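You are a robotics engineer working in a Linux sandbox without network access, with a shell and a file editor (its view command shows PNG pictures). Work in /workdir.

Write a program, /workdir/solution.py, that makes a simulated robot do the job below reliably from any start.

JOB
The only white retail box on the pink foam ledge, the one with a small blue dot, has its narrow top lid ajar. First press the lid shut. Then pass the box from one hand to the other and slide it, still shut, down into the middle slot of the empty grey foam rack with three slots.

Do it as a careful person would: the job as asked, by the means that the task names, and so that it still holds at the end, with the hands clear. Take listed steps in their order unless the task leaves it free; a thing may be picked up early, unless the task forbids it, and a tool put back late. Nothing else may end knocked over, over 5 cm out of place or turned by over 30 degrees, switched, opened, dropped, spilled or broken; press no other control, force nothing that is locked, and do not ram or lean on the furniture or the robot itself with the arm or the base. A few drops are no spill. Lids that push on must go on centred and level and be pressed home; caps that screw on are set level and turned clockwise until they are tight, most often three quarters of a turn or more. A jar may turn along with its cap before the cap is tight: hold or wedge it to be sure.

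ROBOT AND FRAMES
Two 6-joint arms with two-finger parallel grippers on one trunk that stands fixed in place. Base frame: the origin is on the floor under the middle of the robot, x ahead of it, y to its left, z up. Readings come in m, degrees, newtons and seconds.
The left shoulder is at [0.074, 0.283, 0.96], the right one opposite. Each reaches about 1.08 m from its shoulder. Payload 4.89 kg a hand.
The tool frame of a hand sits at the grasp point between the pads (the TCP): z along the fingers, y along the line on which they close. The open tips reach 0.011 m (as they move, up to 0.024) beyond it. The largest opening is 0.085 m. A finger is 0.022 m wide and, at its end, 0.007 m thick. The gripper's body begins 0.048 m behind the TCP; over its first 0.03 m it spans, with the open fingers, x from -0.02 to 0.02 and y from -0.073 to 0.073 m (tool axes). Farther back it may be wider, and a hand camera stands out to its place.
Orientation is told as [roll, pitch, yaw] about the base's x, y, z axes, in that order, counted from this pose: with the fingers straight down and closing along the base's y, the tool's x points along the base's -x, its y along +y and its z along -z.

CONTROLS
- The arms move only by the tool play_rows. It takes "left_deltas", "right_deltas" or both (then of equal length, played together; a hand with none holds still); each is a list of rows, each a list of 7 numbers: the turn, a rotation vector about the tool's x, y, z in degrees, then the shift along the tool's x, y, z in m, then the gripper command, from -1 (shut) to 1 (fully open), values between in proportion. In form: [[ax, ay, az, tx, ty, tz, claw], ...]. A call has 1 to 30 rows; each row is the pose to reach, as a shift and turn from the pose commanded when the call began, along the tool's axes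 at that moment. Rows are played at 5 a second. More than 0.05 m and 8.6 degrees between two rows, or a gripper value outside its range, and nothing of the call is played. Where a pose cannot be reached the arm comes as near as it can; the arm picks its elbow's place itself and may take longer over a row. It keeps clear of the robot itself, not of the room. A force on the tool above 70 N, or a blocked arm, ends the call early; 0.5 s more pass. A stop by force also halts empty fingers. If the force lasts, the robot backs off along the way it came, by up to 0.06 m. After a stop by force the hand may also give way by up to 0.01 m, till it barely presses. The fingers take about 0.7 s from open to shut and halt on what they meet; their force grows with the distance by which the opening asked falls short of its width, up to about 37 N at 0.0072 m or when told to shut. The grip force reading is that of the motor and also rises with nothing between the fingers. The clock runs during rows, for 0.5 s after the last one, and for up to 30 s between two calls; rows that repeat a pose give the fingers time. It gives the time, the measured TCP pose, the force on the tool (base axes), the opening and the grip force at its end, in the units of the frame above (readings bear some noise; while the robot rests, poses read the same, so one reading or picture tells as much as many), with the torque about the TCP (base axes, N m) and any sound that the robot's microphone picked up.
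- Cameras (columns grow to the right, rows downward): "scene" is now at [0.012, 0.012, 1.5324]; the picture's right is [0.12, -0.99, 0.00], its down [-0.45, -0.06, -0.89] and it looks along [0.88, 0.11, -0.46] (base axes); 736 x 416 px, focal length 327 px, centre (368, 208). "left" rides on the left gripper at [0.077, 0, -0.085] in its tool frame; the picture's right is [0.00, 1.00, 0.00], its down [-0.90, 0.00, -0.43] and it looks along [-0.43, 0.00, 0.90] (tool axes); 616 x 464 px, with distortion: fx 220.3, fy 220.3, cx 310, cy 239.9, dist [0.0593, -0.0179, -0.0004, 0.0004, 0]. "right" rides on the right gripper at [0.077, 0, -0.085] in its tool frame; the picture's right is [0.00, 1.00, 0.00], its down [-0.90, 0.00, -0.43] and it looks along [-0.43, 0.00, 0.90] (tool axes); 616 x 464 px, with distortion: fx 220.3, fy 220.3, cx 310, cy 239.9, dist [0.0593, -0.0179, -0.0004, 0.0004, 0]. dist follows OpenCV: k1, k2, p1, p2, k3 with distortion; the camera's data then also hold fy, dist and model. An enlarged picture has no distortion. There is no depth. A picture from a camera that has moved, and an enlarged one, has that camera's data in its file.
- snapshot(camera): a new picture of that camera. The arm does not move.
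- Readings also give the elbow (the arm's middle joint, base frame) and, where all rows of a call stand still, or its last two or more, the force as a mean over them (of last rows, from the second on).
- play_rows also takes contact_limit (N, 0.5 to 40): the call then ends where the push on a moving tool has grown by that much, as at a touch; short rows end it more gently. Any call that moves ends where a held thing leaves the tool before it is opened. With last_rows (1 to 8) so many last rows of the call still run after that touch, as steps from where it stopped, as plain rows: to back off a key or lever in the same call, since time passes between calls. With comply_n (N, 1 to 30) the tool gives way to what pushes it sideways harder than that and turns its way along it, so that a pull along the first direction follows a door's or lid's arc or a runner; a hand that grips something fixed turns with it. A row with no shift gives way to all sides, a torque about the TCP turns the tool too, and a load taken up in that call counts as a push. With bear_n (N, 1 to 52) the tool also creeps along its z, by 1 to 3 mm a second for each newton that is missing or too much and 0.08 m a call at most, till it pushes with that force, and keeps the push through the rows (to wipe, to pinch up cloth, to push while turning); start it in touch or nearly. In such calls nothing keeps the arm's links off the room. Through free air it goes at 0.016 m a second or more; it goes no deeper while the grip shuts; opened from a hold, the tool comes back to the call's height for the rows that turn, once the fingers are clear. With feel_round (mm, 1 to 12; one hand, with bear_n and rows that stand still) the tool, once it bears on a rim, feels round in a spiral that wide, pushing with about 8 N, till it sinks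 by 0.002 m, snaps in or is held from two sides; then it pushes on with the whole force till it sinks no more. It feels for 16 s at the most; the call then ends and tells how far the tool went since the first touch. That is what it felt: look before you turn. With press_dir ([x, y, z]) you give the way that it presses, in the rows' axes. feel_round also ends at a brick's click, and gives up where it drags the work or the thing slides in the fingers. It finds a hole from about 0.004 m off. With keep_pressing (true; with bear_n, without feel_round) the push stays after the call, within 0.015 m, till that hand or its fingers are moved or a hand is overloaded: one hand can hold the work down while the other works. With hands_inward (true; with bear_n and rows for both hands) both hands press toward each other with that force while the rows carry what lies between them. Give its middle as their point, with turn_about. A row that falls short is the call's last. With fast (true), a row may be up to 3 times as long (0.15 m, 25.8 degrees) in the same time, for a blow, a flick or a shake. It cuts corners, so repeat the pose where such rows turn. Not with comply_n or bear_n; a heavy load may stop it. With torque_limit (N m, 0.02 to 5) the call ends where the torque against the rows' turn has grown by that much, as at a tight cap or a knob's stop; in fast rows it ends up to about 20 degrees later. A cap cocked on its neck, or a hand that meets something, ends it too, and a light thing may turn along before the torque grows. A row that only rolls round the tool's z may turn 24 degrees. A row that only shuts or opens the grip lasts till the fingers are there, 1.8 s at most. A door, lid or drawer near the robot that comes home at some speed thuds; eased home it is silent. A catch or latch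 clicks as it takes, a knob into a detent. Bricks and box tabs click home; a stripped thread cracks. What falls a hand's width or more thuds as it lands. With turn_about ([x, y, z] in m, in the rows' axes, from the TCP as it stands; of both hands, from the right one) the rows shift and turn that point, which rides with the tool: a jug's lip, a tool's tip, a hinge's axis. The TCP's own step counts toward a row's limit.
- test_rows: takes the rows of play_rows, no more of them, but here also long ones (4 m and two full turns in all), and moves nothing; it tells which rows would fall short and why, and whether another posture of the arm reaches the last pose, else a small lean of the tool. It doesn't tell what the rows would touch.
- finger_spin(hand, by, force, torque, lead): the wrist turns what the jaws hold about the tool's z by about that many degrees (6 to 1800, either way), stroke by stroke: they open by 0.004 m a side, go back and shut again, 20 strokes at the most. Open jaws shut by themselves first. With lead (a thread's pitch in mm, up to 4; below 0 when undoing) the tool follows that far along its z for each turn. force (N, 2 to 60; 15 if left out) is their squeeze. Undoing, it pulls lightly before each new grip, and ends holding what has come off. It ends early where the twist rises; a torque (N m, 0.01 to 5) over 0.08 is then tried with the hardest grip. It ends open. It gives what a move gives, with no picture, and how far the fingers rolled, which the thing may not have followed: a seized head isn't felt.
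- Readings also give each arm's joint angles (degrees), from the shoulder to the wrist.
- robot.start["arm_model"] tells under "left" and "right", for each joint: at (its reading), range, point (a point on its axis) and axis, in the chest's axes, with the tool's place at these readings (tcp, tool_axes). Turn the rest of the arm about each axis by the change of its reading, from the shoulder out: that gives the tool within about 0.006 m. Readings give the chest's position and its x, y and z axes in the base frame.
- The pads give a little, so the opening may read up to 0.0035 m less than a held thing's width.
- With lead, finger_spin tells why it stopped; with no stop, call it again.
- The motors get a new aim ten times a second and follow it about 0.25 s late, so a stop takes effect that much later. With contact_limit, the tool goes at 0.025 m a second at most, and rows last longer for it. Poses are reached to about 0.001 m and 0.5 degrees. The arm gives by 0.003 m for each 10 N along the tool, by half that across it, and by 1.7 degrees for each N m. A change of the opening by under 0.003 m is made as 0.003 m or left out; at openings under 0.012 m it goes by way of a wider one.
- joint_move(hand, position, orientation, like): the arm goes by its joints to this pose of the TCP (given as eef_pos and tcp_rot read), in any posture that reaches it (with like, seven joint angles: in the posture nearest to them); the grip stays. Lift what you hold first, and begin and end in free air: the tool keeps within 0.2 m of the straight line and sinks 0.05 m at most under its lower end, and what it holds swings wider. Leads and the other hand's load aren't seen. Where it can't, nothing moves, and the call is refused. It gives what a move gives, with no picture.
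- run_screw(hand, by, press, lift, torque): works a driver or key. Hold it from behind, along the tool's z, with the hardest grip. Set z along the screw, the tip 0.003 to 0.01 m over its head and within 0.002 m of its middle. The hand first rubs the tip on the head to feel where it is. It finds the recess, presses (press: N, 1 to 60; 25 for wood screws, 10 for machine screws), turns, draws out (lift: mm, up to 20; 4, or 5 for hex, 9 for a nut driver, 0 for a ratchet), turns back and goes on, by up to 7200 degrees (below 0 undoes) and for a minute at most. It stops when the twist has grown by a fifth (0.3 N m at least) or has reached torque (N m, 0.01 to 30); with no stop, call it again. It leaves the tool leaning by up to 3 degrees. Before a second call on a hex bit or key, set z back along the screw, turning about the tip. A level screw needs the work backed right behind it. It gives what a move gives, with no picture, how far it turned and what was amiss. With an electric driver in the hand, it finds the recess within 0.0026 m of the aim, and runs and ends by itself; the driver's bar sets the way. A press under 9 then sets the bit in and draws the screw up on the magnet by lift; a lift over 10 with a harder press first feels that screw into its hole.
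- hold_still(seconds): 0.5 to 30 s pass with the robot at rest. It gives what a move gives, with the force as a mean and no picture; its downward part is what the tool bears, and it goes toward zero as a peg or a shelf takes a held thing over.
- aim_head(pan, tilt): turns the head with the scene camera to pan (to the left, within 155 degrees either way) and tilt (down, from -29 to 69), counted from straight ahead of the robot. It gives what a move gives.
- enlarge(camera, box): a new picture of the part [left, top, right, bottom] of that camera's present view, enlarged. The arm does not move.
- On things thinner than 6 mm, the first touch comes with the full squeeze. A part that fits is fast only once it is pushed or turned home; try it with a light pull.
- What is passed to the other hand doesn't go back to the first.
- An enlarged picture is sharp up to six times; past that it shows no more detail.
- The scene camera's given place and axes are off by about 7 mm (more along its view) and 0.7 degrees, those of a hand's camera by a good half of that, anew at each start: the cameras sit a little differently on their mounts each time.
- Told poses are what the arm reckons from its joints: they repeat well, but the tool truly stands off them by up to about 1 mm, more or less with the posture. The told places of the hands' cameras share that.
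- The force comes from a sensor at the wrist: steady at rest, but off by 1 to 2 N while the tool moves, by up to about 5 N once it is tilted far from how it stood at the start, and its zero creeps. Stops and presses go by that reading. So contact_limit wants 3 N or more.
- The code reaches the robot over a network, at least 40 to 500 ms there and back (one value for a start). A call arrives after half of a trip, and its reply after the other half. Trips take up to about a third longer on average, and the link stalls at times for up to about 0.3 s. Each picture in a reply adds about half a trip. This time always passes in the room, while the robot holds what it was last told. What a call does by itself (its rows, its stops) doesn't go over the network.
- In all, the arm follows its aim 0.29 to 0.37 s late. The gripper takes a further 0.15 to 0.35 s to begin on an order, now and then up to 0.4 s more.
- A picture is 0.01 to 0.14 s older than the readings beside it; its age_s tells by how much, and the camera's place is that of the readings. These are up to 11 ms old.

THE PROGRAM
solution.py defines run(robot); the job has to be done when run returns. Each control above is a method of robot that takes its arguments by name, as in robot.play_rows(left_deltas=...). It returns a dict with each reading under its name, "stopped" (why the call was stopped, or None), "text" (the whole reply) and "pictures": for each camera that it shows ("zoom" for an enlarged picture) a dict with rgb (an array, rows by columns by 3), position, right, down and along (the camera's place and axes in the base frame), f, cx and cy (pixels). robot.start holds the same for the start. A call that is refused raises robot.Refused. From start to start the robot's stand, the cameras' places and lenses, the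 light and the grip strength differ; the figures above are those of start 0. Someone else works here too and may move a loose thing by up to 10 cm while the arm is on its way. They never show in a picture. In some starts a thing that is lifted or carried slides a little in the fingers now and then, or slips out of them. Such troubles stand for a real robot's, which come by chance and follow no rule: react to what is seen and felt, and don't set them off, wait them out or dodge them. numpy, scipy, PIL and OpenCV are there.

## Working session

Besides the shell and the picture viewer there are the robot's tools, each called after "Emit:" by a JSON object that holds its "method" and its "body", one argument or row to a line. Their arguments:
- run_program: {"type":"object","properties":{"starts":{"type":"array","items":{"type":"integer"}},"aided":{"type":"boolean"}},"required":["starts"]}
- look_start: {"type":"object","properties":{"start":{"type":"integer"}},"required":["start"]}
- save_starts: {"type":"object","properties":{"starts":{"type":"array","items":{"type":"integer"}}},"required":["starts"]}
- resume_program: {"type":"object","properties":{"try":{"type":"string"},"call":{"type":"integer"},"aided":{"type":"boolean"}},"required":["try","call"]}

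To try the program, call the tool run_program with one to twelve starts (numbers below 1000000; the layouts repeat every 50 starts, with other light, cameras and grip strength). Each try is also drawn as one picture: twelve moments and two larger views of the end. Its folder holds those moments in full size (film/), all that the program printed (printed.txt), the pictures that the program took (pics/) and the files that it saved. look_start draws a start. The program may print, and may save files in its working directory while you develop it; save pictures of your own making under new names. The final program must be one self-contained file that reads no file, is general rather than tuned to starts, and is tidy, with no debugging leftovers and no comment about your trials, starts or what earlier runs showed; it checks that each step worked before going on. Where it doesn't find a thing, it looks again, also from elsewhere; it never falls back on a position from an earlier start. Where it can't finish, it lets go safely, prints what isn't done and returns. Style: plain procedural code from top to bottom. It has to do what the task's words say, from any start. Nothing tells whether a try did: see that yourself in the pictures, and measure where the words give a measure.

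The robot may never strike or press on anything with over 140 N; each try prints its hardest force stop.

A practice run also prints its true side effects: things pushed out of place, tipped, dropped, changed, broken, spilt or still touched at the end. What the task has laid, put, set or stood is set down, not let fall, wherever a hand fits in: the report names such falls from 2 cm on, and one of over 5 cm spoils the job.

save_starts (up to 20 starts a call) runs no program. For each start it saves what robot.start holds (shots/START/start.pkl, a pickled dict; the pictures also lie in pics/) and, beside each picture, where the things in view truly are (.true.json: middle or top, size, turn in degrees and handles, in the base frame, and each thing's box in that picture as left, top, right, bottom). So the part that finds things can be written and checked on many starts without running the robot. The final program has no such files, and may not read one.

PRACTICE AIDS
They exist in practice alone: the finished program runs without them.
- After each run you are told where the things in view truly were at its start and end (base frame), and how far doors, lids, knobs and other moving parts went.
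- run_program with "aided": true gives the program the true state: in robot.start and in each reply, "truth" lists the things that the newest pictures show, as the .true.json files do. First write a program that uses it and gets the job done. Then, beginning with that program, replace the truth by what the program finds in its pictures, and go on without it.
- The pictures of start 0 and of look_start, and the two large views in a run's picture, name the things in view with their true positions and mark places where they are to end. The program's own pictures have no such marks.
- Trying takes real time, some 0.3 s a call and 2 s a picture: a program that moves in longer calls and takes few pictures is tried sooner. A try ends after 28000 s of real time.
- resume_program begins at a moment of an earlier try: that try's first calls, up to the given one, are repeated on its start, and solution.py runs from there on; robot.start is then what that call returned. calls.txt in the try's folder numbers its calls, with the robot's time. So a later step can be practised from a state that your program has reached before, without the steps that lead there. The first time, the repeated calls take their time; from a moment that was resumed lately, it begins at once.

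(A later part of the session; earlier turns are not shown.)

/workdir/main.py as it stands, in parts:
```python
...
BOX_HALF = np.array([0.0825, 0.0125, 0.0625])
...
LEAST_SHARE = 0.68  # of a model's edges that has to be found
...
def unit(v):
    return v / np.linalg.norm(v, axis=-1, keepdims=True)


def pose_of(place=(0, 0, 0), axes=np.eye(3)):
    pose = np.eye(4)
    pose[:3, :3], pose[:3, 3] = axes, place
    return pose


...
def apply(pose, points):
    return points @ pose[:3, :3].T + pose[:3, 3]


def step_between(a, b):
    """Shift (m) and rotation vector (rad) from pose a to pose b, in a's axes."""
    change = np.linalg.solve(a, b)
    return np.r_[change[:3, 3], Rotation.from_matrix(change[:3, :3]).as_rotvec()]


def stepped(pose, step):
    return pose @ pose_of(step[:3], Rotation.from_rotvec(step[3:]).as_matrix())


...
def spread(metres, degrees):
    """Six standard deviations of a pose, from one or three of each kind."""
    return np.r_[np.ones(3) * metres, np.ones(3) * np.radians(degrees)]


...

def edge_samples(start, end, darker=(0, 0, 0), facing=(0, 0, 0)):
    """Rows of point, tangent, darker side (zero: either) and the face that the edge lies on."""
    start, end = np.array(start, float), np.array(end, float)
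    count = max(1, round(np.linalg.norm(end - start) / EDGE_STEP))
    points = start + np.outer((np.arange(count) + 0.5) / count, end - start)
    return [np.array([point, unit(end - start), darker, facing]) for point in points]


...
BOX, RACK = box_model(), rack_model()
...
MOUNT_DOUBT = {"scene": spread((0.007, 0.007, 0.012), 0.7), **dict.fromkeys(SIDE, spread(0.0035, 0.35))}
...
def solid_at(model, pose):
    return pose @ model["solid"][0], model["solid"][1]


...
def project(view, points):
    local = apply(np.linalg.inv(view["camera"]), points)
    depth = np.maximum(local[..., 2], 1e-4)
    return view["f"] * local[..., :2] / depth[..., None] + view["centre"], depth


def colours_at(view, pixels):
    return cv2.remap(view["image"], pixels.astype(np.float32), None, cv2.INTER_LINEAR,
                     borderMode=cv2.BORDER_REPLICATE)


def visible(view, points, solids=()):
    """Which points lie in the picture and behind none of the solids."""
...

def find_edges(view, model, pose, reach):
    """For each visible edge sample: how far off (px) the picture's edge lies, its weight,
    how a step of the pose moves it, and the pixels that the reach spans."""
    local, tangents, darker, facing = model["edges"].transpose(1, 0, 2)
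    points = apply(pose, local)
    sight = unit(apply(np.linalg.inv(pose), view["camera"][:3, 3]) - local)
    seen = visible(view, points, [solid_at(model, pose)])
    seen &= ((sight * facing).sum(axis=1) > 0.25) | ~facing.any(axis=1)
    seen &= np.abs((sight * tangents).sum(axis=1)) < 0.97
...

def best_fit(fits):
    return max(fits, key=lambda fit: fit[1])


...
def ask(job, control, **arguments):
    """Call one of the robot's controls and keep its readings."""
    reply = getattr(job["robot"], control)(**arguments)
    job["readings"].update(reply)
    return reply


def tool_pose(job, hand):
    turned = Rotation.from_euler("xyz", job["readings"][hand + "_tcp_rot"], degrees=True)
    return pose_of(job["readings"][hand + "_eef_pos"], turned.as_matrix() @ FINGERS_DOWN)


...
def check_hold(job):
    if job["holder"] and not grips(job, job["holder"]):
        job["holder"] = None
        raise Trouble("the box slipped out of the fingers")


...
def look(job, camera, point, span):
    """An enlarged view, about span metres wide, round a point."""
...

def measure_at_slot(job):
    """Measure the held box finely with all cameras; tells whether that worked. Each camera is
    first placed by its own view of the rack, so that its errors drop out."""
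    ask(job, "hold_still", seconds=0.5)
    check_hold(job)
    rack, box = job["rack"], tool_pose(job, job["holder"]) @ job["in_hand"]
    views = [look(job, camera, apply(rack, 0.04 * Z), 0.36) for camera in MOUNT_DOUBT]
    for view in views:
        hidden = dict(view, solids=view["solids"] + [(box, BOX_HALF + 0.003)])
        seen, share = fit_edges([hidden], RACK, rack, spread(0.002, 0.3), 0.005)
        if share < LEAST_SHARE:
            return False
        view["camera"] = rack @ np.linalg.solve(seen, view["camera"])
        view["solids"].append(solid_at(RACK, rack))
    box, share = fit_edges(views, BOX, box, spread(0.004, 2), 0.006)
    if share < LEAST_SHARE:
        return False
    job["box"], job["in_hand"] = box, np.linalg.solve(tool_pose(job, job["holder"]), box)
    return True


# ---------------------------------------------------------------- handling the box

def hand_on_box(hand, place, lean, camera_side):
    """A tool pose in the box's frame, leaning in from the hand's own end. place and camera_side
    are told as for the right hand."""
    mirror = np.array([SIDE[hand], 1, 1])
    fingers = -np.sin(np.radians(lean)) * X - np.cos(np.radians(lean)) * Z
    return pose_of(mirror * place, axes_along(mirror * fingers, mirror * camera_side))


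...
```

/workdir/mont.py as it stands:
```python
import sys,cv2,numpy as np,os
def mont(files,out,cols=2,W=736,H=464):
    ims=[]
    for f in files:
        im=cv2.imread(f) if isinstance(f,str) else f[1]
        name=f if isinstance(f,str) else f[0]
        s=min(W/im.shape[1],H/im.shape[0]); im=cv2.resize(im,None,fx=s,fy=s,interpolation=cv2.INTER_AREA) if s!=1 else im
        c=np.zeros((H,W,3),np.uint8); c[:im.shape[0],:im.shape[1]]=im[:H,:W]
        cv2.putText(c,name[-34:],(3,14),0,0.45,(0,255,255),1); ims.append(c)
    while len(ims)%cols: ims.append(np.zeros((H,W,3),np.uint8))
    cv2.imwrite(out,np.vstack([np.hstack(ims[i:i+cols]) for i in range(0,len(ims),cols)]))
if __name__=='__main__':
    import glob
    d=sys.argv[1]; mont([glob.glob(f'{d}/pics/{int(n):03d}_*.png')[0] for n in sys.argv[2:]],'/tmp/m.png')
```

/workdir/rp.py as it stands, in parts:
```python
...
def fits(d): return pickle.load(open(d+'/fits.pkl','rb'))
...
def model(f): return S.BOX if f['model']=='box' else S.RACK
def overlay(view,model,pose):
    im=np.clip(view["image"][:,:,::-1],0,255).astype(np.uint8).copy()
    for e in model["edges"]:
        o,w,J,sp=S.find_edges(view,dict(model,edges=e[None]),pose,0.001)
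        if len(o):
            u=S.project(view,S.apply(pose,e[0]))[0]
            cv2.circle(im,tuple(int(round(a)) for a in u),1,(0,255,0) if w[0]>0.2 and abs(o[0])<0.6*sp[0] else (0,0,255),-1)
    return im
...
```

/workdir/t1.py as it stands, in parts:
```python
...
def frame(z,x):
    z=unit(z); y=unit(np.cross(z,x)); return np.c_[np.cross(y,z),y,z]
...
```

View /tmp/m1.png

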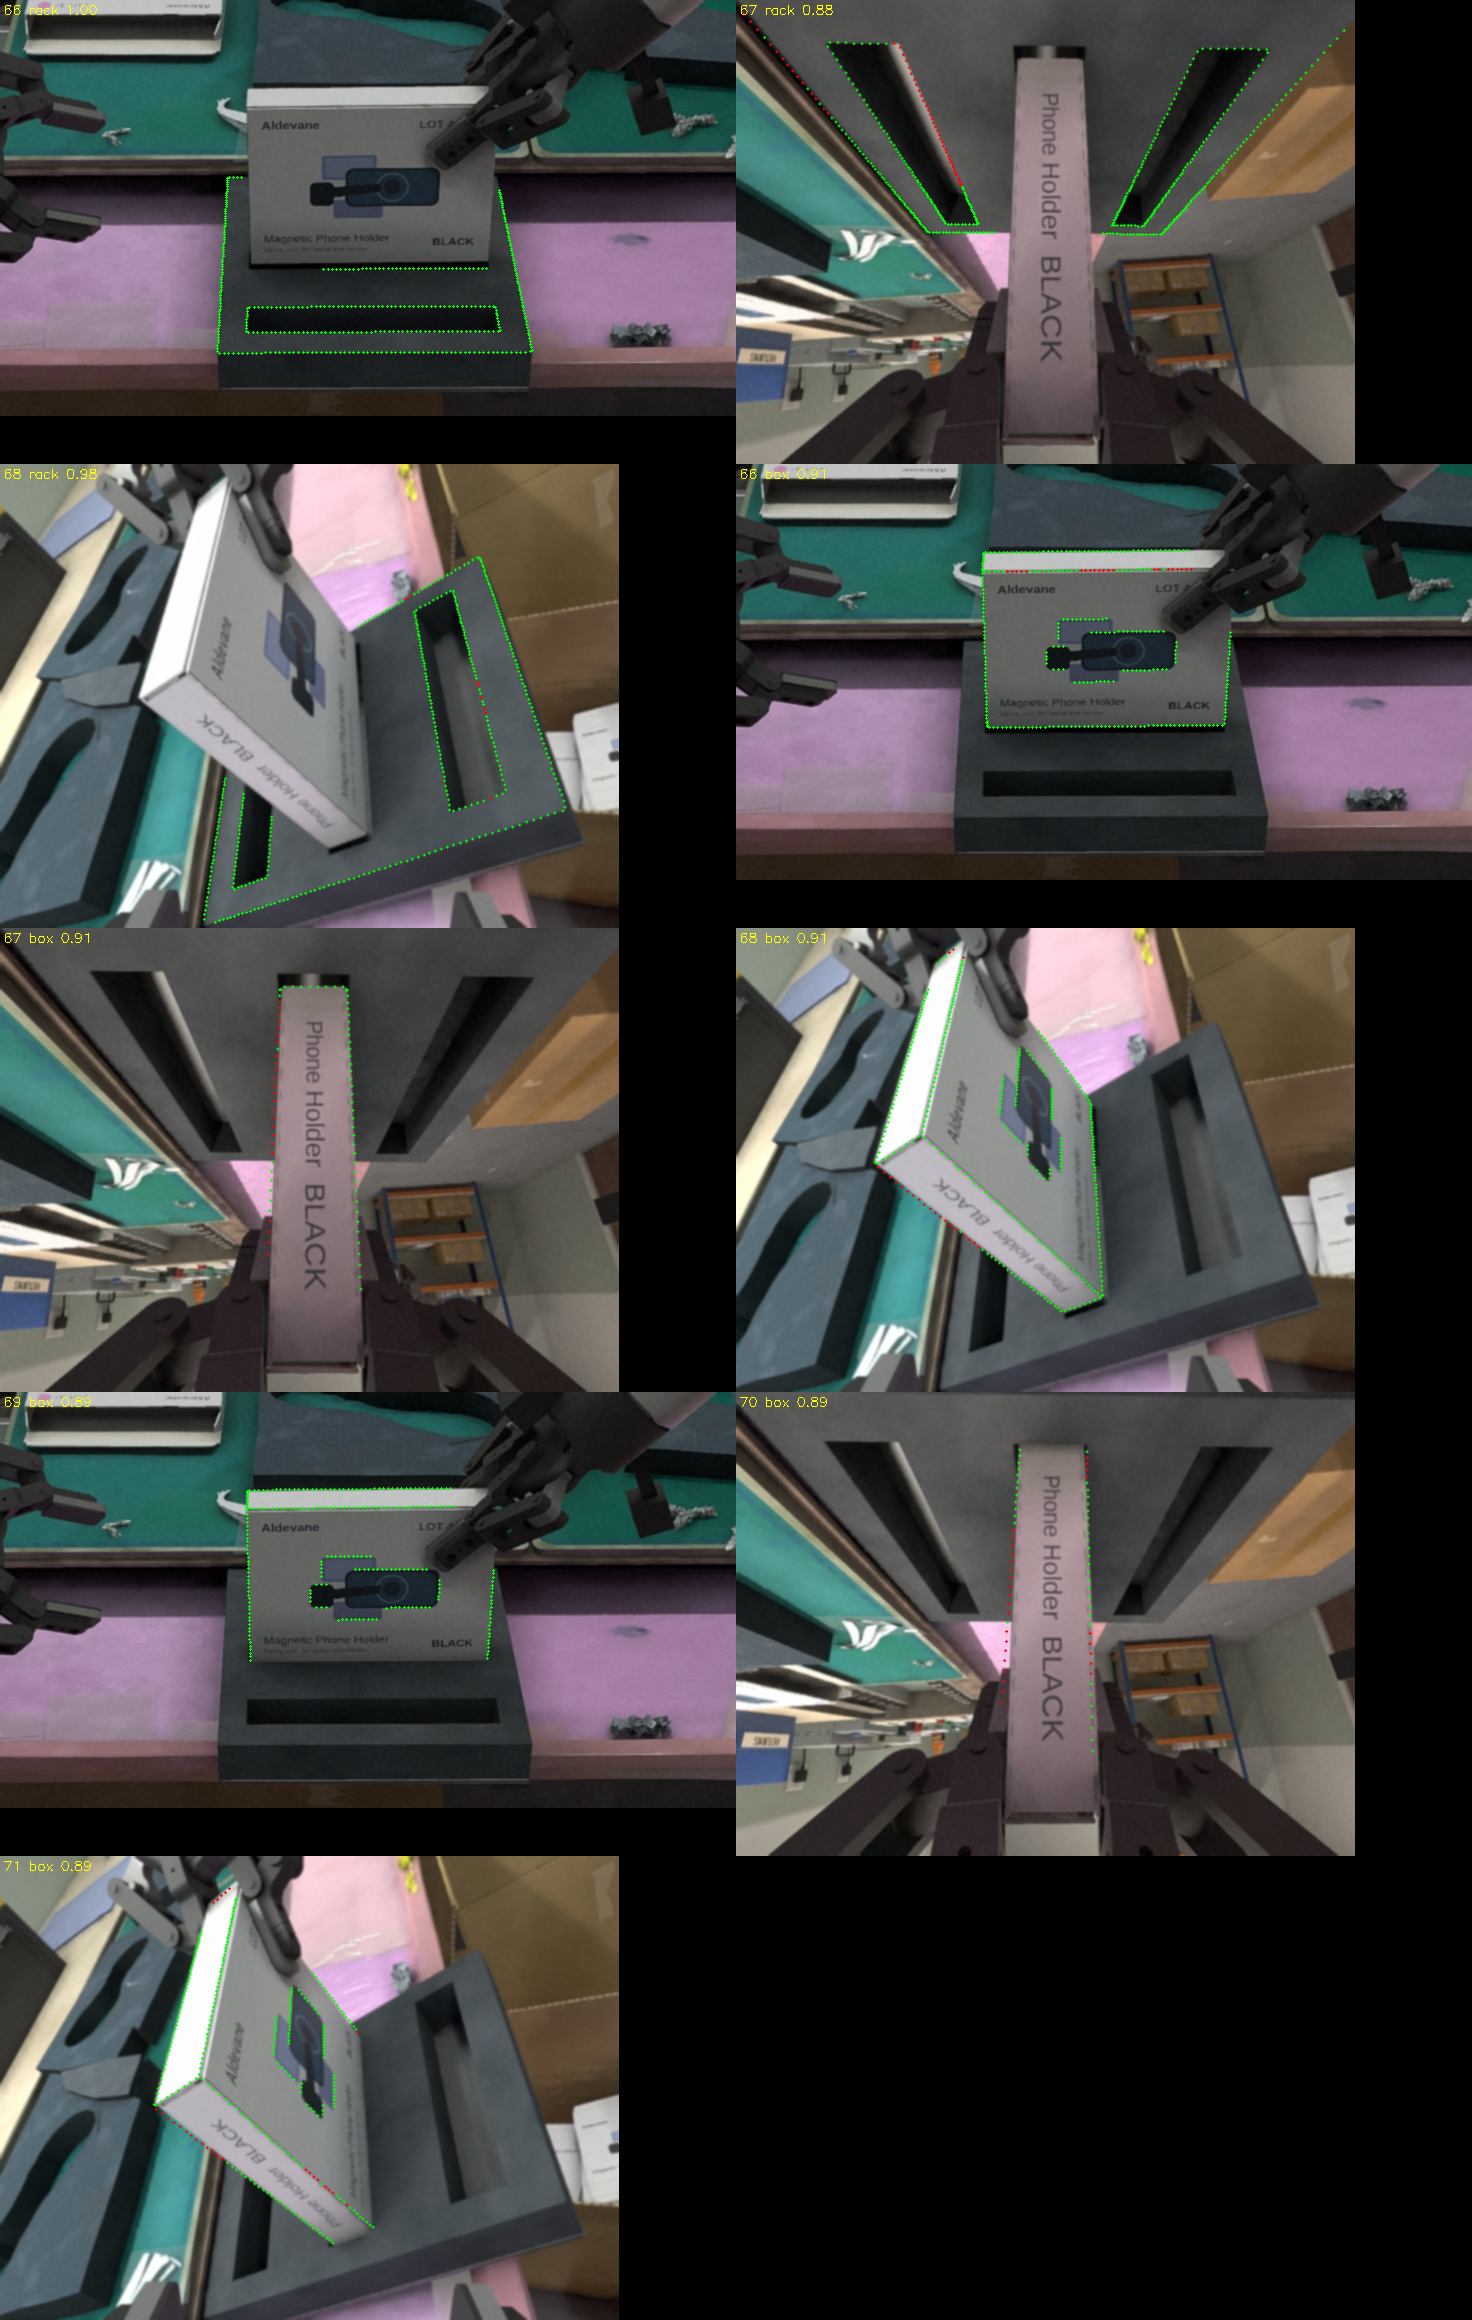

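View /tmp/m.png

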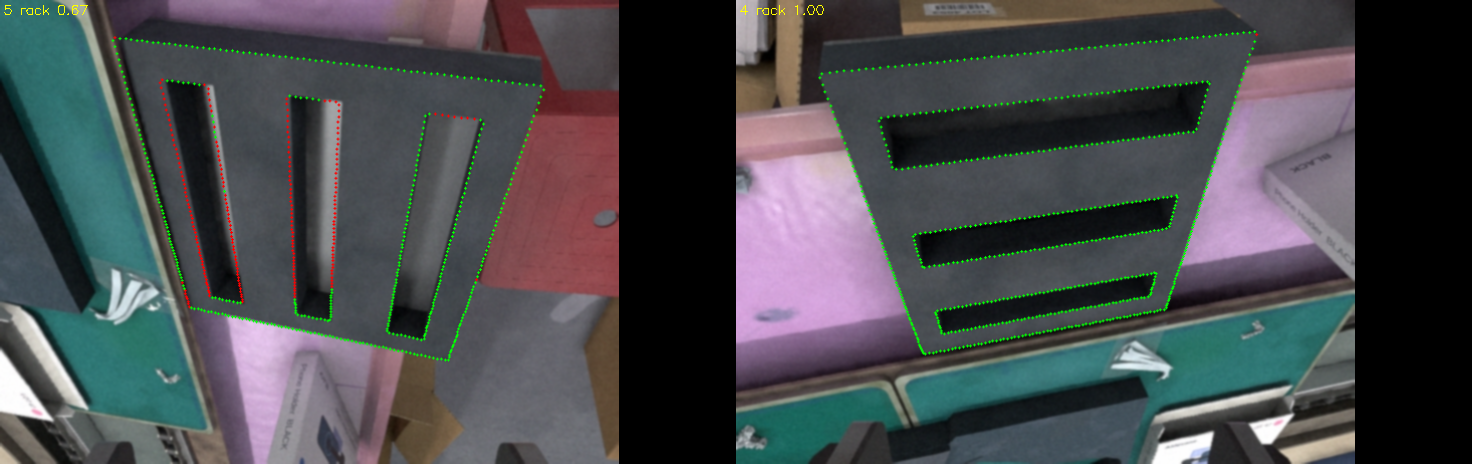

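```bash
cd /workdir && python3 - <<'EOF'
s=open('main.py').read()
def rep(a,b,n=1):
    global s
    assert s.count(a)==n,(a,s.count(a))
    s=s.replace(a,b)
rep('''def edge_samples(start, end, darker=(0, 0, 0), facing=(0, 0, 0)):
    """Rows of point, tangent, darker side (zero: either) and the face that the edge lies on."""''',
'''def edge_samples(start, end, darker=(0, 0, 0), facing=(0, 0, 0)):
    """Rows of point, tangent, darker side (zero: either) and the face that the edge lies on.
    The darker side of a slot's rim holds only from where the wall under it is seen."""''')
i=s.index('def find_edges('); j=s.index('def best_fit(')
s=s[:i]+'''def find_edges(view, model, pose, reach, frame):
    """For each visible edge sample: how far off (px) the picture's edge lies, its weight,
    how a step in a frame's axes moves it, and the pixels that the reach spans."""
    local, tangents, darker, facing = model["edges"].transpose(1, 0, 2)
    points = apply(pose, local)
    sight = unit(apply(np.linalg.inv(pose), view["camera"][:3, 3]) - local)
    seen = visible(view, points, [solid_at(model, pose)])
    seen &= ((sight * facing).sum(axis=1) > 0.25) | ~facing.any(axis=1)
    seen &= np.abs((sight * tangents).sum(axis=1)) < 0.97
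    if not seen.any():
        return np.zeros(0), np.zeros(0), np.zeros((0, 6)), np.zeros(0)
    if model is RACK:
        darker = darker * ((sight * darker).sum(axis=1) > 0.05)[:, None]
    points, tangents, darker = points[seen], tangents[seen] @ pose[:3, :3].T, darker[seen] @ pose[:3, :3].T
    pixels, depth = project(view, points)
    along = unit(project(view, points + 1e-4 * tangents)[0] - pixels)
    across = along[:, ::-1] * [-1, 1]
    polarity = np.sign(((project(view, points + 1e-4 * darker)[0] - pixels) * across).sum(axis=1))
    polarity *= darker.any(axis=1)

    span = np.maximum(reach * view["f"] / depth, 2.5)
    steps = np.arange(-np.ceil(span.max()) - 2, np.ceil(span.max()) + 3)
    line = pixels[:, None] + steps[:, None] * across[:, None]
    profile = np.mean([colours_at(view, line + k * along[:, None]) for k in (-2, -1, 0, 1, 2)], axis=0)
    slope = (profile[:, 2:] - profile[:, :-2]) / 2
    strength = np.where(polarity[:, None] == 0, np.sqrt((slope ** 2).mean(axis=2)),
                        -polarity[:, None] * slope.mean(axis=2))
    before, here, after, steps = strength[:, :-2], strength[:, 1:-1], strength[:, 2:], steps[2:-2]
    peaks = (here >= before) & (here > after) & (np.abs(steps) <= span[:, None])
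    merit = np.sqrt(np.maximum(here, 0)) * peaks * np.exp(-(steps / span[:, None]) ** 2)
    rows, best = np.arange(len(merit)), merit.argmax(axis=1)
    before, here, after = before[rows, best], here[rows, best], after[rows, best]
    offset = steps[best] + np.clip(0.5 * (after - before) / np.maximum(2 * here - before - after, 1e-6), -1, 1)
    weight = np.clip((here - 1.0) / 3.0, 0, 1) * peaks[rows, best]

    ray = (pixels - view["centre"]) / view["f"]
    gradient = np.c_[across, -(across * ray).sum(axis=1)] * (view["f"] / depth)[:, None]
    gradient = gradient @ view["camera"][:3, :3].T @ frame[:3, :3]
    return offset, weight, np.c_[gradient, np.cross(apply(np.linalg.inv(frame), points), gradient)], span


def solve_edges(found, strayed, doubt):
    """The step that best lays the found edge samples on the pictures' edges, and which of them
    then fit. strayed and doubt hold it near the first guess."""
    offset, weight, jacobian, span = map(np.concatenate, zip(*found))
    step = np.zeros(len(doubt))
    for _ in range(5):
        trust = weight / (1 + ((offset - jacobian @ step) / (0.3 * span)) ** 2) ** 2 / (0.5 * span) ** 2
        step = np.linalg.solve(jacobian.T * trust @ jacobian + np.diag(doubt ** -2.0),
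                               jacobian.T * trust @ offset - strayed / doubt ** 2)
    return step, (np.abs(offset - jacobian @ step) < 0.6 * span) & (weight > 0.2)


def share_of(fitting):
    return fitting.sum() / max(len(fitting), 60)


def fit_edges(views, model, guess, doubt, reach=0.008):
    """The pose that lays the model's edges on those in the views, and the share that fits.
    doubt is the spread of the guess."""
    pose = guess
    for span in np.geomspace(reach, 0.001, 8):
        found = [find_edges(view, model, pose, span, pose) for view in views]
        step, fitting = solve_edges(found, step_between(guess, pose), doubt)
        pose = stepped(pose, step)
    return pose, share_of(fitting)


def fit_against_rack(views, box, rack):
    """Fit the box together with the cameras' poses, which the rack anchors, so that the cameras'
    errors drop out. Returns the box's pose and the lesser of the two things' shares."""
    doubt = np.concatenate([spread(0.004, 2)] + [spread(0.002, 0.3)] * len(views))
    strayed, cameras = np.zeros(len(doubt)), [view["camera"] for view in views]
    for span in np.geomspace(0.005, 0.001, 10):
        found = []
        for model, pose, hiding in ((BOX, box, solid_at(RACK, rack)), (RACK, rack, (box, BOX_HALF + span))):
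            for index, view in enumerate(views):
                view = dict(view, camera=cameras[index], solids=view["solids"] + [hiding])
                offset, weight, jacobian, pixels = find_edges(view, model, pose, span, box)
                moved_by = [model is BOX] + [other == index for other in range(len(views))]
                found.append((offset, weight, np.kron(moved_by, jacobian), pixels))
        step, fitting = solve_edges(found, strayed, doubt)
        cameras = [box @ np.linalg.solve(stepped(box, own), camera)
                   for own, camera in zip(step[6:].reshape(-1, 6), cameras)]
        box, strayed = stepped(box, step[:6]), strayed + step
    of_box = sum(len(samples[0]) for samples in found[:len(views)])
    return box, min(share_of(fitting[:of_box]), share_of(fitting[of_box:]))


'''+s[j:]
i=s.index('def measure_at_slot('); j=s.index('# ---------------------------------------------------------------- handling the box')
s=s[:i]+'''def measure_at_slot(job):
    """Measure the held box finely against the rack; tells whether both are about where expected."""
    ask(job, "hold_still", seconds=0.5)
    check_hold(job)
    tool = tool_pose(job, job["holder"])
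    views = [look(job, camera, apply(job["rack"], 0.04 * Z), 0.36) for camera in MOUNT_DOUBT]
    box, share = fit_against_rack(views, tool @ job["in_hand"], job["rack"])
    if share > LEAST_SHARE:
        job["box"], job["in_hand"] = box, np.linalg.solve(tool, box)
    return share > LEAST_SHARE


'''+s[j:]
open('main.py','w').write(s)
r=open('rp.py').read().replace("pose,0.001)","pose,0.001,pose)").replace("S.find_edges(view,dict(model,edges=e[None]),pose,0.001,pose)","one(view,model,e,pose)")
r=r.replace("def overlay","""def one(view,model,e,pose):
    keep=model['edges']; model['edges']=e[None]
    try: return S.find_edges(view,model,pose,0.001,pose)
    finally: model['edges']=keep
def overlay""")
open('rp.py','w').write(r)
EOF
cat > t6.py <<'EOF'
from rp import *
from scipy.spatial.transform import Rotation
from mont import mont
def fmt(p):
    e = Rotation.from_matrix(p[:3, :3]).as_euler("ZYX", degrees=True)
    return f"[{p[0,3]*1000:5.1f} {p[1,3]*1000:5.1f} {p[2,3]*1000:5.1f} | yaw {e[0]:4.1f} inpl {e[1]:4.1f} lean {e[2]:4.1f}]"
d='runs/013_start2'
for f in fits(d):
    if f['n'] in (17,21,25): 
        p,s=S.fit_edges(views(d,f),S.RACK,f['guess'],f['doubt'],f['reach']); print(f['n'],fmt(f['pose']),f['share'],'->',fmt(p),s)
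d='runs/013_start1'; F=fits(d); ims=[]
for n in (186,194,202,210,218,226,234,242):
    G=[f for f in F if f['n']==n]; rack=G[0]['guess']; box=G[3]['guess']
    V=[]
    for f in G[:3]:
        v=views(d,f)[0]; v['solids']=v['solids'][:-1]; V.append(v)
    p,s=S.fit_against_rack(V,box,rack); rel=np.linalg.solve(rack,p)
    tool=V[0]['solids'][0][0]@S.pose_of((0,0,0.16))
    print(n,'old',fmt(np.linalg.solve(rack,G[3]['pose'])),'new',fmt(rel),round(s,2),'feet',((S.apply(rel,S.BOX_FEET)-S.BOX_FEET*[1,1,0])[[0,3]]*1000).ravel(),'inhand',fmt(np.linalg.solve(tool@np.linalg.inv(S.hand_on_box('right',*S.TAKING_GRIP)),p)))
EOF
python3 t6.py
```

```text
17 [818.1 -103.8 791.6 | yaw -90.1 inpl  0.2 lean -4.7] 1.0 -> [818.1 -103.8 791.6 | yaw -90.1 inpl  0.2 lean -4.7] 1.0
17 [808.6 -87.5 783.2 | yaw -90.1 inpl  0.2 lean -5.1] 0.24806201550387597 -> [808.6 -87.5 783.1 | yaw -90.1 inpl  0.2 lean -5.1] 0.2527131782945736
21 [819.0 -101.1 793.1 | yaw -90.3 inpl -0.3 lean -5.0] 0.9984984984984985 -> [819.0 -101.1 793.1 | yaw -90.3 inpl -0.3 lean -5.0] 0.9984984984984985
21 [819.0 -101.1 793.1 | yaw -90.3 inpl -0.3 lean -5.0] 0.9984984984984985 -> [819.0 -101.1 793.1 | yaw -90.3 inpl -0.3 lean -5.0] 0.9984984984984985
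25 [817.0 -102.3 795.8 | yaw -90.4 inpl -1.7 lean -4.5] 0.6651651651651652 -> [816.4 -99.9 791.8 | yaw -90.4 inpl -0.6 lean -4.6] 0.984984984984985
25 [817.0 -102.3 795.8 | yaw -90.4 inpl -1.7 lean -4.5] 0.6651651651651652 -> [816.4 -99.9 791.8 | yaw -90.4 inpl -0.6 lean -4.6] 0.984984984984985
186 old [ -0.5   2.0  77.2 | yaw -0.2 inpl -0.2 lean -0.4] new [ -0.6   1.9  77.0 | yaw -0.1 inpl -0.3 lean -0.2] 0.94 feet [-0.29  1.89 14.14 -0.23  1.48 14.89] inhand [  0.2   0.4  -0.1 | yaw  0.0 inpl  0.1 lean -0.4]
194 old [ -0.5  -0.1  66.4 | yaw  0.1 inpl -0.5 lean  0.6] new [ -0.5  -0.1  66.4 | yaw  0.2 inpl -0.5 lean  0.6] 0.9 feet [ 0.02  0.31  3.14 -0.07  0.87  4.73] inhand [  0.5   0.7  -0.3 | yaw -0.0 inpl  0.1 lean -0.0]
202 old [ -0.4  -0.7  66.4 | yaw  0.4 inpl -0.6 lean  0.1] new [ -0.4  -0.6  66.3 | yaw  0.5 inpl -0.5 lean  0.1] 0.88 feet [ 0.29 -1.16  3.07  0.07  0.21  4.62] inhand [  0.5   0.5  -0.0 | yaw  0.2 inpl  0.2 lean  0.0]
210 old [  0.2  -0.0  66.5 | yaw -0.3 inpl -0.2 lean  0.1] new [  0.2  -0.0  66.5 | yaw -0.2 inpl -0.1 lean -0.0] 0.96 feet [ 0.28  0.19  3.84  0.36 -0.36  4.2 ] inhand [  0.5   0.7  -0.3 | yaw -0.0 inpl  0.1 lean -0.1]
218 old [  0.2  -0.6  67.7 | yaw  0.1 inpl -0.3 lean  0.1] new [  0.2  -0.6  67.8 | yaw  0.3 inpl -0.3 lean -0.1] 0.96 feet [ 0.55 -1.09  4.9   0.43 -0.34  5.65] inhand [  0.4   0.8  -0.2 | yaw -0.1 inpl  0.1 lean -0.2]
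226 old [ -0.0  -0.9  59.8 | yaw  0.4 inpl -0.1 lean -1.1] new [  0.0  -0.9  59.8 | yaw  0.4 inpl -0.2 lean -0.7] 0.91 feet [ 0.32 -2.3  -2.78  0.12 -1.04 -2.54] inhand [  0.5   0.7  -0.3 | yaw  0.2 inpl  0.1 lean -0.8]
234 old [ -0.3   0.8  46.5 | yaw  0.5 inpl -0.0 lean -1.5] new [ -0.2   0.9  46.5 | yaw  0.5 inpl -0.1 lean -1.3] 0.9 feet [ -0.04  -1.28 -15.76  -0.28   0.25 -16.15] inhand [  0.3   0.6  -0.6 | yaw  0.2 inpl  0.3 lean -1.4]
242 old [  0.4   1.1  33.3 | yaw  0.2 inpl  0.3 lean -2.0] new [  0.4   1.2  33.3 | yaw  0.2 inpl  0.3 lean -2.0] 0.88 feet [  0.21  -1.29 -28.35   0.09  -0.6  -30.01] inhand [  0.4   0.0   0.0 | yaw -0.1 inpl  0.3 lean -2.0]
```

```bash
cd /workdir && wc -l main.py && sed -n 1,330p main.py
```

```text
947 main.py
"""Shut the lid of the blue-dot box, pass the box from the left hand to the right
and slide it into the middle slot of the foam rack.

Poses are 4 x 4 matrices in the base frame. The box and the rack have x along
their length (to the right), y away from the robot and z up; the box has its
origin at its middle, the rack at the mouth of its middle slot. Both are found
by matching their pattern in a picture and measured by fitting their edges.
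"""
from itertools import product

import cv2
import numpy as np
from scipy.optimize import least_squares
from scipy.spatial.transform import Rotation

X, Y, Z = np.eye(3)

# Shapes of the things, in m. Patches are (left, right, bottom, top, grey).
BOX_HALF = np.array([0.0825, 0.0125, 0.0625])
BOX_FEET = BOX_HALF * np.array([(x, y, -1) for x in (-1, 1) for y in (-1, 1)])
LID_CARD, LID_WIDTH = 0.001, 0.024
DOT_CENTRE, DOT_RADIUS = np.array([0.0677, -0.0125, 0.0496]), 0.0059
BOX_PRINT = [(-0.033, 0.004, 0.006, 0.026, 0.7), (-0.025, 0.008, -0.025, -0.010, 0.65),
             (-0.017, 0.047, -0.016, 0.015, 0.3), (-0.041, -0.025, -0.015, 0.004, 0.2),
             (-0.025, -0.017, -0.007, 0.001, 0.2), (0.062, 0.073, 0.044, 0.055, 0.45),
             (-0.073, -0.035, 0.047, 0.053, 0.7), (0.032, 0.058, 0.047, 0.053, 0.8),
             (-0.073, 0.013, -0.045, -0.039, 0.8), (0.044, 0.072, -0.049, -0.043, 0.7)]
PRINT_EDGES = [((-0.012, 0.0154), (0.042, 0.0154)), ((0.0465, 0.011), (0.0465, -0.011)),
               ((0.042, -0.0156), (0.010, -0.0156)), ((-0.038, 0.0042), (-0.028, 0.0042)),
               ((-0.028, -0.0146), (-0.038, -0.0146)), ((-0.041, -0.011), (-0.041, 0.001)),
               ((-0.031, 0.0258), (0.001, 0.0258)), ((-0.0331, 0.009), (-0.0331, 0.024)),
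               ((0.006, -0.025), (-0.023, -0.025))]
RACK_HALF = np.array([0.102, 0.1051])
SLOT_HALF = np.array([0.0836, 0.0136])
SLOT_PITCH = 0.0702
SLOT_DEPTH = 0.0285

# The gripper, in the tool frame.
SIDE = {"right": 1, "left": -1}
FINGERS_DOWN = np.diag([-1.0, 1.0, -1.0])
FULL_WIDTH, OPEN_WIDTH = 0.085, 0.065
FINGERTIP = (0.007, 0.024)  # y and z of the outer edge of a shut finger's tip
CAMERA_PLACE = np.array([0.077, 0.0, -0.085])
CAMERA_AIM = np.array([-0.232, 0.0, 0.973])  # a line of sight that clears the fingers
SHIFT_GRID, TURN_GRID = 0.001, np.radians(0.5)  # the arms' finest steps, along the base's axes

# Looking. Views are the camera's offset from the rack, as for the right hand.
PATTERN_PIXEL = 0.0025
EDGE_STEP = 0.003
LEAST_SHARE = 0.68  # of a model's edges that has to be found
HEAD_AIMS = [(0, 36), (22, 36), (-22, 36), (0, 22), (0, 50), (45, 36), (-45, 36)]
SURVEY_VIEWS = [((0.05, -0.19, 0.22), -X), ((0.05, -0.19, 0.22), -Y), ((0.2, -0.07, 0.25), X)]
WATCHING_VIEW = (0.23, -0.12, 0.17)

# Handling. Grips are place, lean and camera side on the box, as for the right hand.
GIVING_GRIP = ((0.060, 0, 0.025), 60, Z)
TAKING_GRIP = ((0.0595, 0, 0.0395), 45, X)
GRIP_FORCE = 12.0
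TOUCH_WIDTH, FIRST_BITE = 0.0232, 0.0019  # the force grows with the bite below that opening
PRESS_FORCES = (8, 12, 18, 25)
LID_SHUT = 4.0  # degrees
APPROACH, LIFT, LEG = 0.07, 0.035, 0.06
HOVER, CLEARANCE, TRAVEL_HEIGHT = 0.004, 0.015, 0.19  # over the rack
CAREFUL_PACE = 0.01
ATTEMPTS = 5


class Trouble(Exception):
    """A step could not be finished."""


# ---------------------------------------------------------------- geometry

def unit(v):
    return v / np.linalg.norm(v, axis=-1, keepdims=True)


def pose_of(place=(0, 0, 0), axes=np.eye(3)):
    pose = np.eye(4)
    pose[:3, :3], pose[:3, 3] = axes, place
    return pose


def turn(axis, degrees):
    return pose_of(axes=Rotation.from_rotvec(np.radians(degrees) * axis).as_matrix())


def axes_along(z, x):
    """Axes with the given z and with x as near to the given one as it can be."""
    y = unit(np.cross(z, x))
    return np.column_stack([np.cross(y, unit(z)), y, unit(z)])


def apply(pose, points):
    return points @ pose[:3, :3].T + pose[:3, 3]


def step_between(a, b):
    """Shift (m) and rotation vector (rad) from pose a to pose b, in a's axes."""
    change = np.linalg.solve(a, b)
    return np.r_[change[:3, 3], Rotation.from_matrix(change[:3, :3]).as_rotvec()]


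def stepped(pose, step):
    return pose @ pose_of(step[:3], Rotation.from_rotvec(step[3:]).as_matrix())


def apart(a, b):
    """Distance (m) and angle (degrees) between two poses."""
    step = step_between(a, b)
    return np.linalg.norm(step[:3]), np.degrees(np.linalg.norm(step[3:]))


def spread(metres, degrees):
    """Six standard deviations of a pose, from one or three of each kind."""
    return np.r_[np.ones(3) * metres, np.ones(3) * np.radians(degrees)]


# ---------------------------------------------------------------- models

def edge_samples(start, end, darker=(0, 0, 0), facing=(0, 0, 0)):
    """Rows of point, tangent, darker side (zero: either) and the face that the edge lies on.
    The darker side of a slot's rim holds only from where the wall under it is seen."""
    start, end = np.array(start, float), np.array(end, float)
    count = max(1, round(np.linalg.norm(end - start) / EDGE_STEP))
    points = start + np.outer((np.arange(count) + 0.5) / count, end - start)
    return [np.array([point, unit(end - start), darker, facing]) for point in points]


def draw_pattern(half, patches):
    x, y = np.meshgrid(*[np.arange(-round(h / PATTERN_PIXEL), round(h / PATTERN_PIXEL) + 1)
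                         * PATTERN_PIXEL for h in half])
    pattern = np.ones(x.shape, np.float32)
    for left, right, bottom, top, grey in patches:
        cover = np.clip(np.minimum(x - left, right - x) / PATTERN_PIXEL + 0.5, 0, 1)
        cover *= np.clip(np.minimum(y - bottom, top - y) / PATTERN_PIXEL + 0.5, 0, 1)
        pattern += cover * (grey - pattern)
    return cv2.GaussianBlur(pattern, (0, 0), 0.8)


def box_model():
    edges = []
    for axis in range(3):
        for signs in product((-1, 1), repeat=2):
            start = np.insert(signs, axis, -1) * BOX_HALF
            end = np.insert(signs, axis, 1) * BOX_HALF
            start[2] += LID_CARD * (start[2] > 0)
            end[2] += LID_CARD * (end[2] > 0)
            edges += edge_samples(start, end)
    for (x0, z0), (x1, z1) in PRINT_EDGES:
        start, end = np.array([x0, -BOX_HALF[1], z0]), np.array([x1, -BOX_HALF[1], z1])
        edges += edge_samples(start, end, np.cross(Y, unit(end - start)), -Y)
    for angle in np.radians(np.arange(0, 360, 20)):
        outward = np.cos(angle) * X + np.sin(angle) * Z
        edges.append(np.array([DOT_CENTRE + DOT_RADIUS * outward, np.cross(Y, outward), -outward, -Y]))
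    return {"name": "box", "edges": np.array(edges), "solid": (pose_of(), BOX_HALF - 0.0003),
            "face": pose_of(-BOX_HALF[1] * Y) @ turn(X, 90),
            "pattern": draw_pattern(BOX_HALF[::2] - 0.005, BOX_PRINT)}


def rack_model():
    edges, patches = [], []
    for centre, half, dark in [(0, RACK_HALF, 0)] + [(k * SLOT_PITCH, SLOT_HALF, 1) for k in (-1, 0, 1)]:
        corners = [np.array([sx * half[0], centre + sy * half[1], 0])
                   for sx, sy in ((-1, -1), (1, -1), (1, 1), (-1, 1), (-1, -1))]
        for start, end in zip(corners, corners[1:]):
            edges += edge_samples(start, end, dark * np.cross(Z, unit(end - start)), Z)
        if dark:
            patches.append((-half[0], half[0], centre - half[1], centre + half[1], 0.3))
    return {"name": "rack", "edges": np.array(edges), "solid": (pose_of(-0.0175 * Z), np.r_[RACK_HALF, 0.017]),
            "face": pose_of(), "pattern": draw_pattern(RACK_HALF - 0.005, patches)}


BOX, RACK = box_model(), rack_model()

# How far a camera may sit from its told pose, and how well one view measures the rack.
MOUNT_DOUBT = {"scene": spread((0.007, 0.007, 0.012), 0.7), **dict.fromkeys(SIDE, spread(0.0035, 0.35))}
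SIGHT_DOUBT = {"scene": spread(0.0005, 0.3), **dict.fromkeys(SIDE, spread(0.0005, 0.12))}


def solid_at(model, pose):
    return pose @ model["solid"][0], model["solid"][1]


# ---------------------------------------------------------------- vision

def view_of(picture, mount_error, solids):
    """A picture made ready for measuring, with the solids that may hide things in it."""
    axes = np.column_stack([picture["right"], picture["down"], picture["along"]])
    camera = pose_of(picture["position"], Rotation.from_matrix(axes).as_matrix())
    return {"image": cv2.GaussianBlur(picture["rgb"].astype(np.float32), (0, 0), 0.9),
            "camera": stepped(camera, mount_error), "f": picture["f"],
            "centre": np.array([picture["cx"], picture["cy"]]) - 0.5, "solids": list(solids)}


def project(view, points):
    local = apply(np.linalg.inv(view["camera"]), points)
    depth = np.maximum(local[..., 2], 1e-4)
    return view["f"] * local[..., :2] / depth[..., None] + view["centre"], depth


def colours_at(view, pixels):
    return cv2.remap(view["image"], pixels.astype(np.float32), None, cv2.INTER_LINEAR,
                     borderMode=cv2.BORDER_REPLICATE)


def visible(view, points, solids=()):
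    """Which points lie in the picture and behind none of the solids."""
    pixels, depth = project(view, points)
    size = np.array(view["image"].shape[1::-1])
    seen = (depth > 0.02) & np.all((pixels > 5) & (pixels < size - 6), axis=1)
    for pose, half in view["solids"] + list(solids):
        inverse = np.linalg.inv(pose)
        eye = apply(inverse, view["camera"][:3, 3])
        rays = apply(inverse, points) - eye + 1e-12
        bounds = np.sort([(-half - eye) / rays, (half - eye) / rays], axis=0)
        enter, leave = bounds[0].max(axis=1), bounds[1].min(axis=1)
        seen &= ~((enter < leave) & (enter < 1) & (leave > 0))
    return seen


def match_pattern(view, model, guesses, radius):
    """The best match of the model's pattern in the faces' planes, around the guessed poses."""
    depth = project(view, guesses[0][:3, 3])[1]
    grey = cv2.GaussianBlur(view["image"].mean(axis=2), (0, 0), 0.6 * PATTERN_PIXEL * view["f"] / depth)
    lens = np.array([[view["f"], 0, view["centre"][0]], [0, view["f"], view["centre"][1]], [0, 0, 1]])
    margin = round(radius / PATTERN_PIXEL)
    size = np.array(model["pattern"].shape[::-1]) + 2 * margin
    corner = -(size - 1) / 2 * PATTERN_PIXEL
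    grid = np.array([[PATTERN_PIXEL, 0, corner[0]], [0, PATTERN_PIXEL, corner[1]], [0, 0, 0], [0, 0, 1]])
    floor = 2.0 * (np.indices(size[::-1]).sum(axis=0) % 2).astype(np.float32)  # blank areas match nothing
    best_score, best_pose = -1.0, guesses[0]
    for guess in guesses:
        face = np.linalg.solve(view["camera"], guess @ model["face"])
        if face[:3, 2] @ unit(face[:3, 3]) > -0.2:
            continue
        flat = cv2.warpPerspective(grey, lens @ face[:3] @ grid, tuple(size.tolist()),
                                   flags=cv2.INTER_LINEAR | cv2.WARP_INVERSE_MAP,
                                   borderMode=cv2.BORDER_REPLICATE)
        _, score, _, at = cv2.minMaxLoc(cv2.matchTemplate(flat + floor, model["pattern"], cv2.TM_CCOEFF_NORMED))
        if score > best_score:
            shift = model["face"][:3, :2] @ ((np.array(at) - margin) * PATTERN_PIXEL)
            best_score, best_pose = score, guess @ pose_of(shift)
    return best_pose, best_score


def find_edges(view, model, pose, reach, frame):
    """For each visible edge sample: how far off (px) the picture's edge lies, its weight,
    how a step in a frame's axes moves it, and the pixels that the reach spans."""
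    local, tangents, darker, facing = model["edges"].transpose(1, 0, 2)
    points = apply(pose, local)
    sight = unit(apply(np.linalg.inv(pose), view["camera"][:3, 3]) - local)
    seen = visible(view, points, [solid_at(model, pose)])
    seen &= ((sight * facing).sum(axis=1) > 0.25) | ~facing.any(axis=1)
    seen &= np.abs((sight * tangents).sum(axis=1)) < 0.97
    if not seen.any():
        return np.zeros(0), np.zeros(0), np.zeros((0, 6)), np.zeros(0)
    if model is RACK:
        darker = darker * ((sight * darker).sum(axis=1) > 0.05)[:, None]
    points, tangents, darker = points[seen], tangents[seen] @ pose[:3, :3].T, darker[seen] @ pose[:3, :3].T
    pixels, depth = project(view, points)
    along = unit(project(view, points + 1e-4 * tangents)[0] - pixels)
    across = along[:, ::-1] * [-1, 1]
    polarity = np.sign(((project(view, points + 1e-4 * darker)[0] - pixels) * across).sum(axis=1))
    polarity *= darker.any(axis=1)

    span = np.maximum(reach * view["f"] / depth, 2.5)
    steps = np.arange(-np.ceil(span.max()) - 2, np.ceil(span.max()) + 3)
    line = pixels[:, None] + steps[:, None] * across[:, None]
    profile = np.mean([colours_at(view, line + k * along[:, None]) for k in (-2, -1, 0, 1, 2)], axis=0)
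    slope = (profile[:, 2:] - profile[:, :-2]) / 2
    strength = np.where(polarity[:, None] == 0, np.sqrt((slope ** 2).mean(axis=2)),
                        -polarity[:, None] * slope.mean(axis=2))
    before, here, after, steps = strength[:, :-2], strength[:, 1:-1], strength[:, 2:], steps[2:-2]
    peaks = (here >= before) & (here > after) & (np.abs(steps) <= span[:, None])
    merit = np.sqrt(np.maximum(here, 0)) * peaks * np.exp(-(steps / span[:, None]) ** 2)
    rows, best = np.arange(len(merit)), merit.argmax(axis=1)
    before, here, after = before[rows, best], here[rows, best], after[rows, best]
    offset = steps[best] + np.clip(0.5 * (after - before) / np.maximum(2 * here - before - after, 1e-6), -1, 1)
    weight = np.clip((here - 1.0) / 3.0, 0, 1) * peaks[rows, best]

    ray = (pixels - view["centre"]) / view["f"]
    gradient = np.c_[across, -(across * ray).sum(axis=1)] * (view["f"] / depth)[:, None]
    gradient = gradient @ view["camera"][:3, :3].T @ frame[:3, :3]
    return offset, weight, np.c_[gradient, np.cross(apply(np.linalg.inv(frame), points), gradient)], span


def solve_edges(found, strayed, doubt):
    """The step that best lays the found edge samples on the pictures' edges, and which of them
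    then fit. strayed and doubt hold it near the first guess."""
    offset, weight, jacobian, span = map(np.concatenate, zip(*found))
    step = np.zeros(len(doubt))
    for _ in range(5):
        trust = weight / (1 + ((offset - jacobian @ step) / (0.3 * span)) ** 2) ** 2 / (0.5 * span) ** 2
        step = np.linalg.solve(jacobian.T * trust @ jacobian + np.diag(doubt ** -2.0),
                               jacobian.T * trust @ offset - strayed / doubt ** 2)
    return step, (np.abs(offset - jacobian @ step) < 0.6 * span) & (weight > 0.2)


def share_of(fitting):
    return fitting.sum() / max(len(fitting), 60)


def fit_edges(views, model, guess, doubt, reach=0.008):
    """The pose that lays the model's edges on those in the views, and the share that fits.
    doubt is the spread of the guess."""
    pose = guess
    for span in np.geomspace(reach, 0.001, 8):
        found = [find_edges(view, model, pose, span, pose) for view in views]
        step, fitting = solve_edges(found, step_between(guess, pose), doubt)
        pose = stepped(pose, step)
    return pose, share_of(fitting)


def fit_against_rack(views, box, rack):
    """Fit the box together with the cameras' poses, which the rack anchors, so that the cameras'
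    errors drop out. Returns the box's pose and the lesser of the two things' shares."""
    doubt = np.concatenate([spread(0.004, 2)] + [spread(0.002, 0.3)] * len(views))
    strayed, cameras = np.zeros(len(doubt)), [view["camera"] for view in views]
    for span in np.geomspace(0.005, 0.001, 10):
        found = []
        for model, pose, hiding in ((BOX, box, solid_at(RACK, rack)), (RACK, rack, (box, BOX_HALF + span))):
            for index, view in enumerate(views):
                view = dict(view, camera=cameras[index], solids=view["solids"] + [hiding])
                offset, weight, jacobian, pixels = find_edges(view, model, pose, span, box)
                moved_by = [model is BOX] + [other == index for other in range(len(views))]
                found.append((offset, weight, np.kron(moved_by, jacobian), pixels))
        step, fitting = solve_edges(found, strayed, doubt)
        cameras = [box @ np.linalg.solve(stepped(box, own), camera)
                   for own, camera in zip(step[6:].reshape(-1, 6), cameras)]
```

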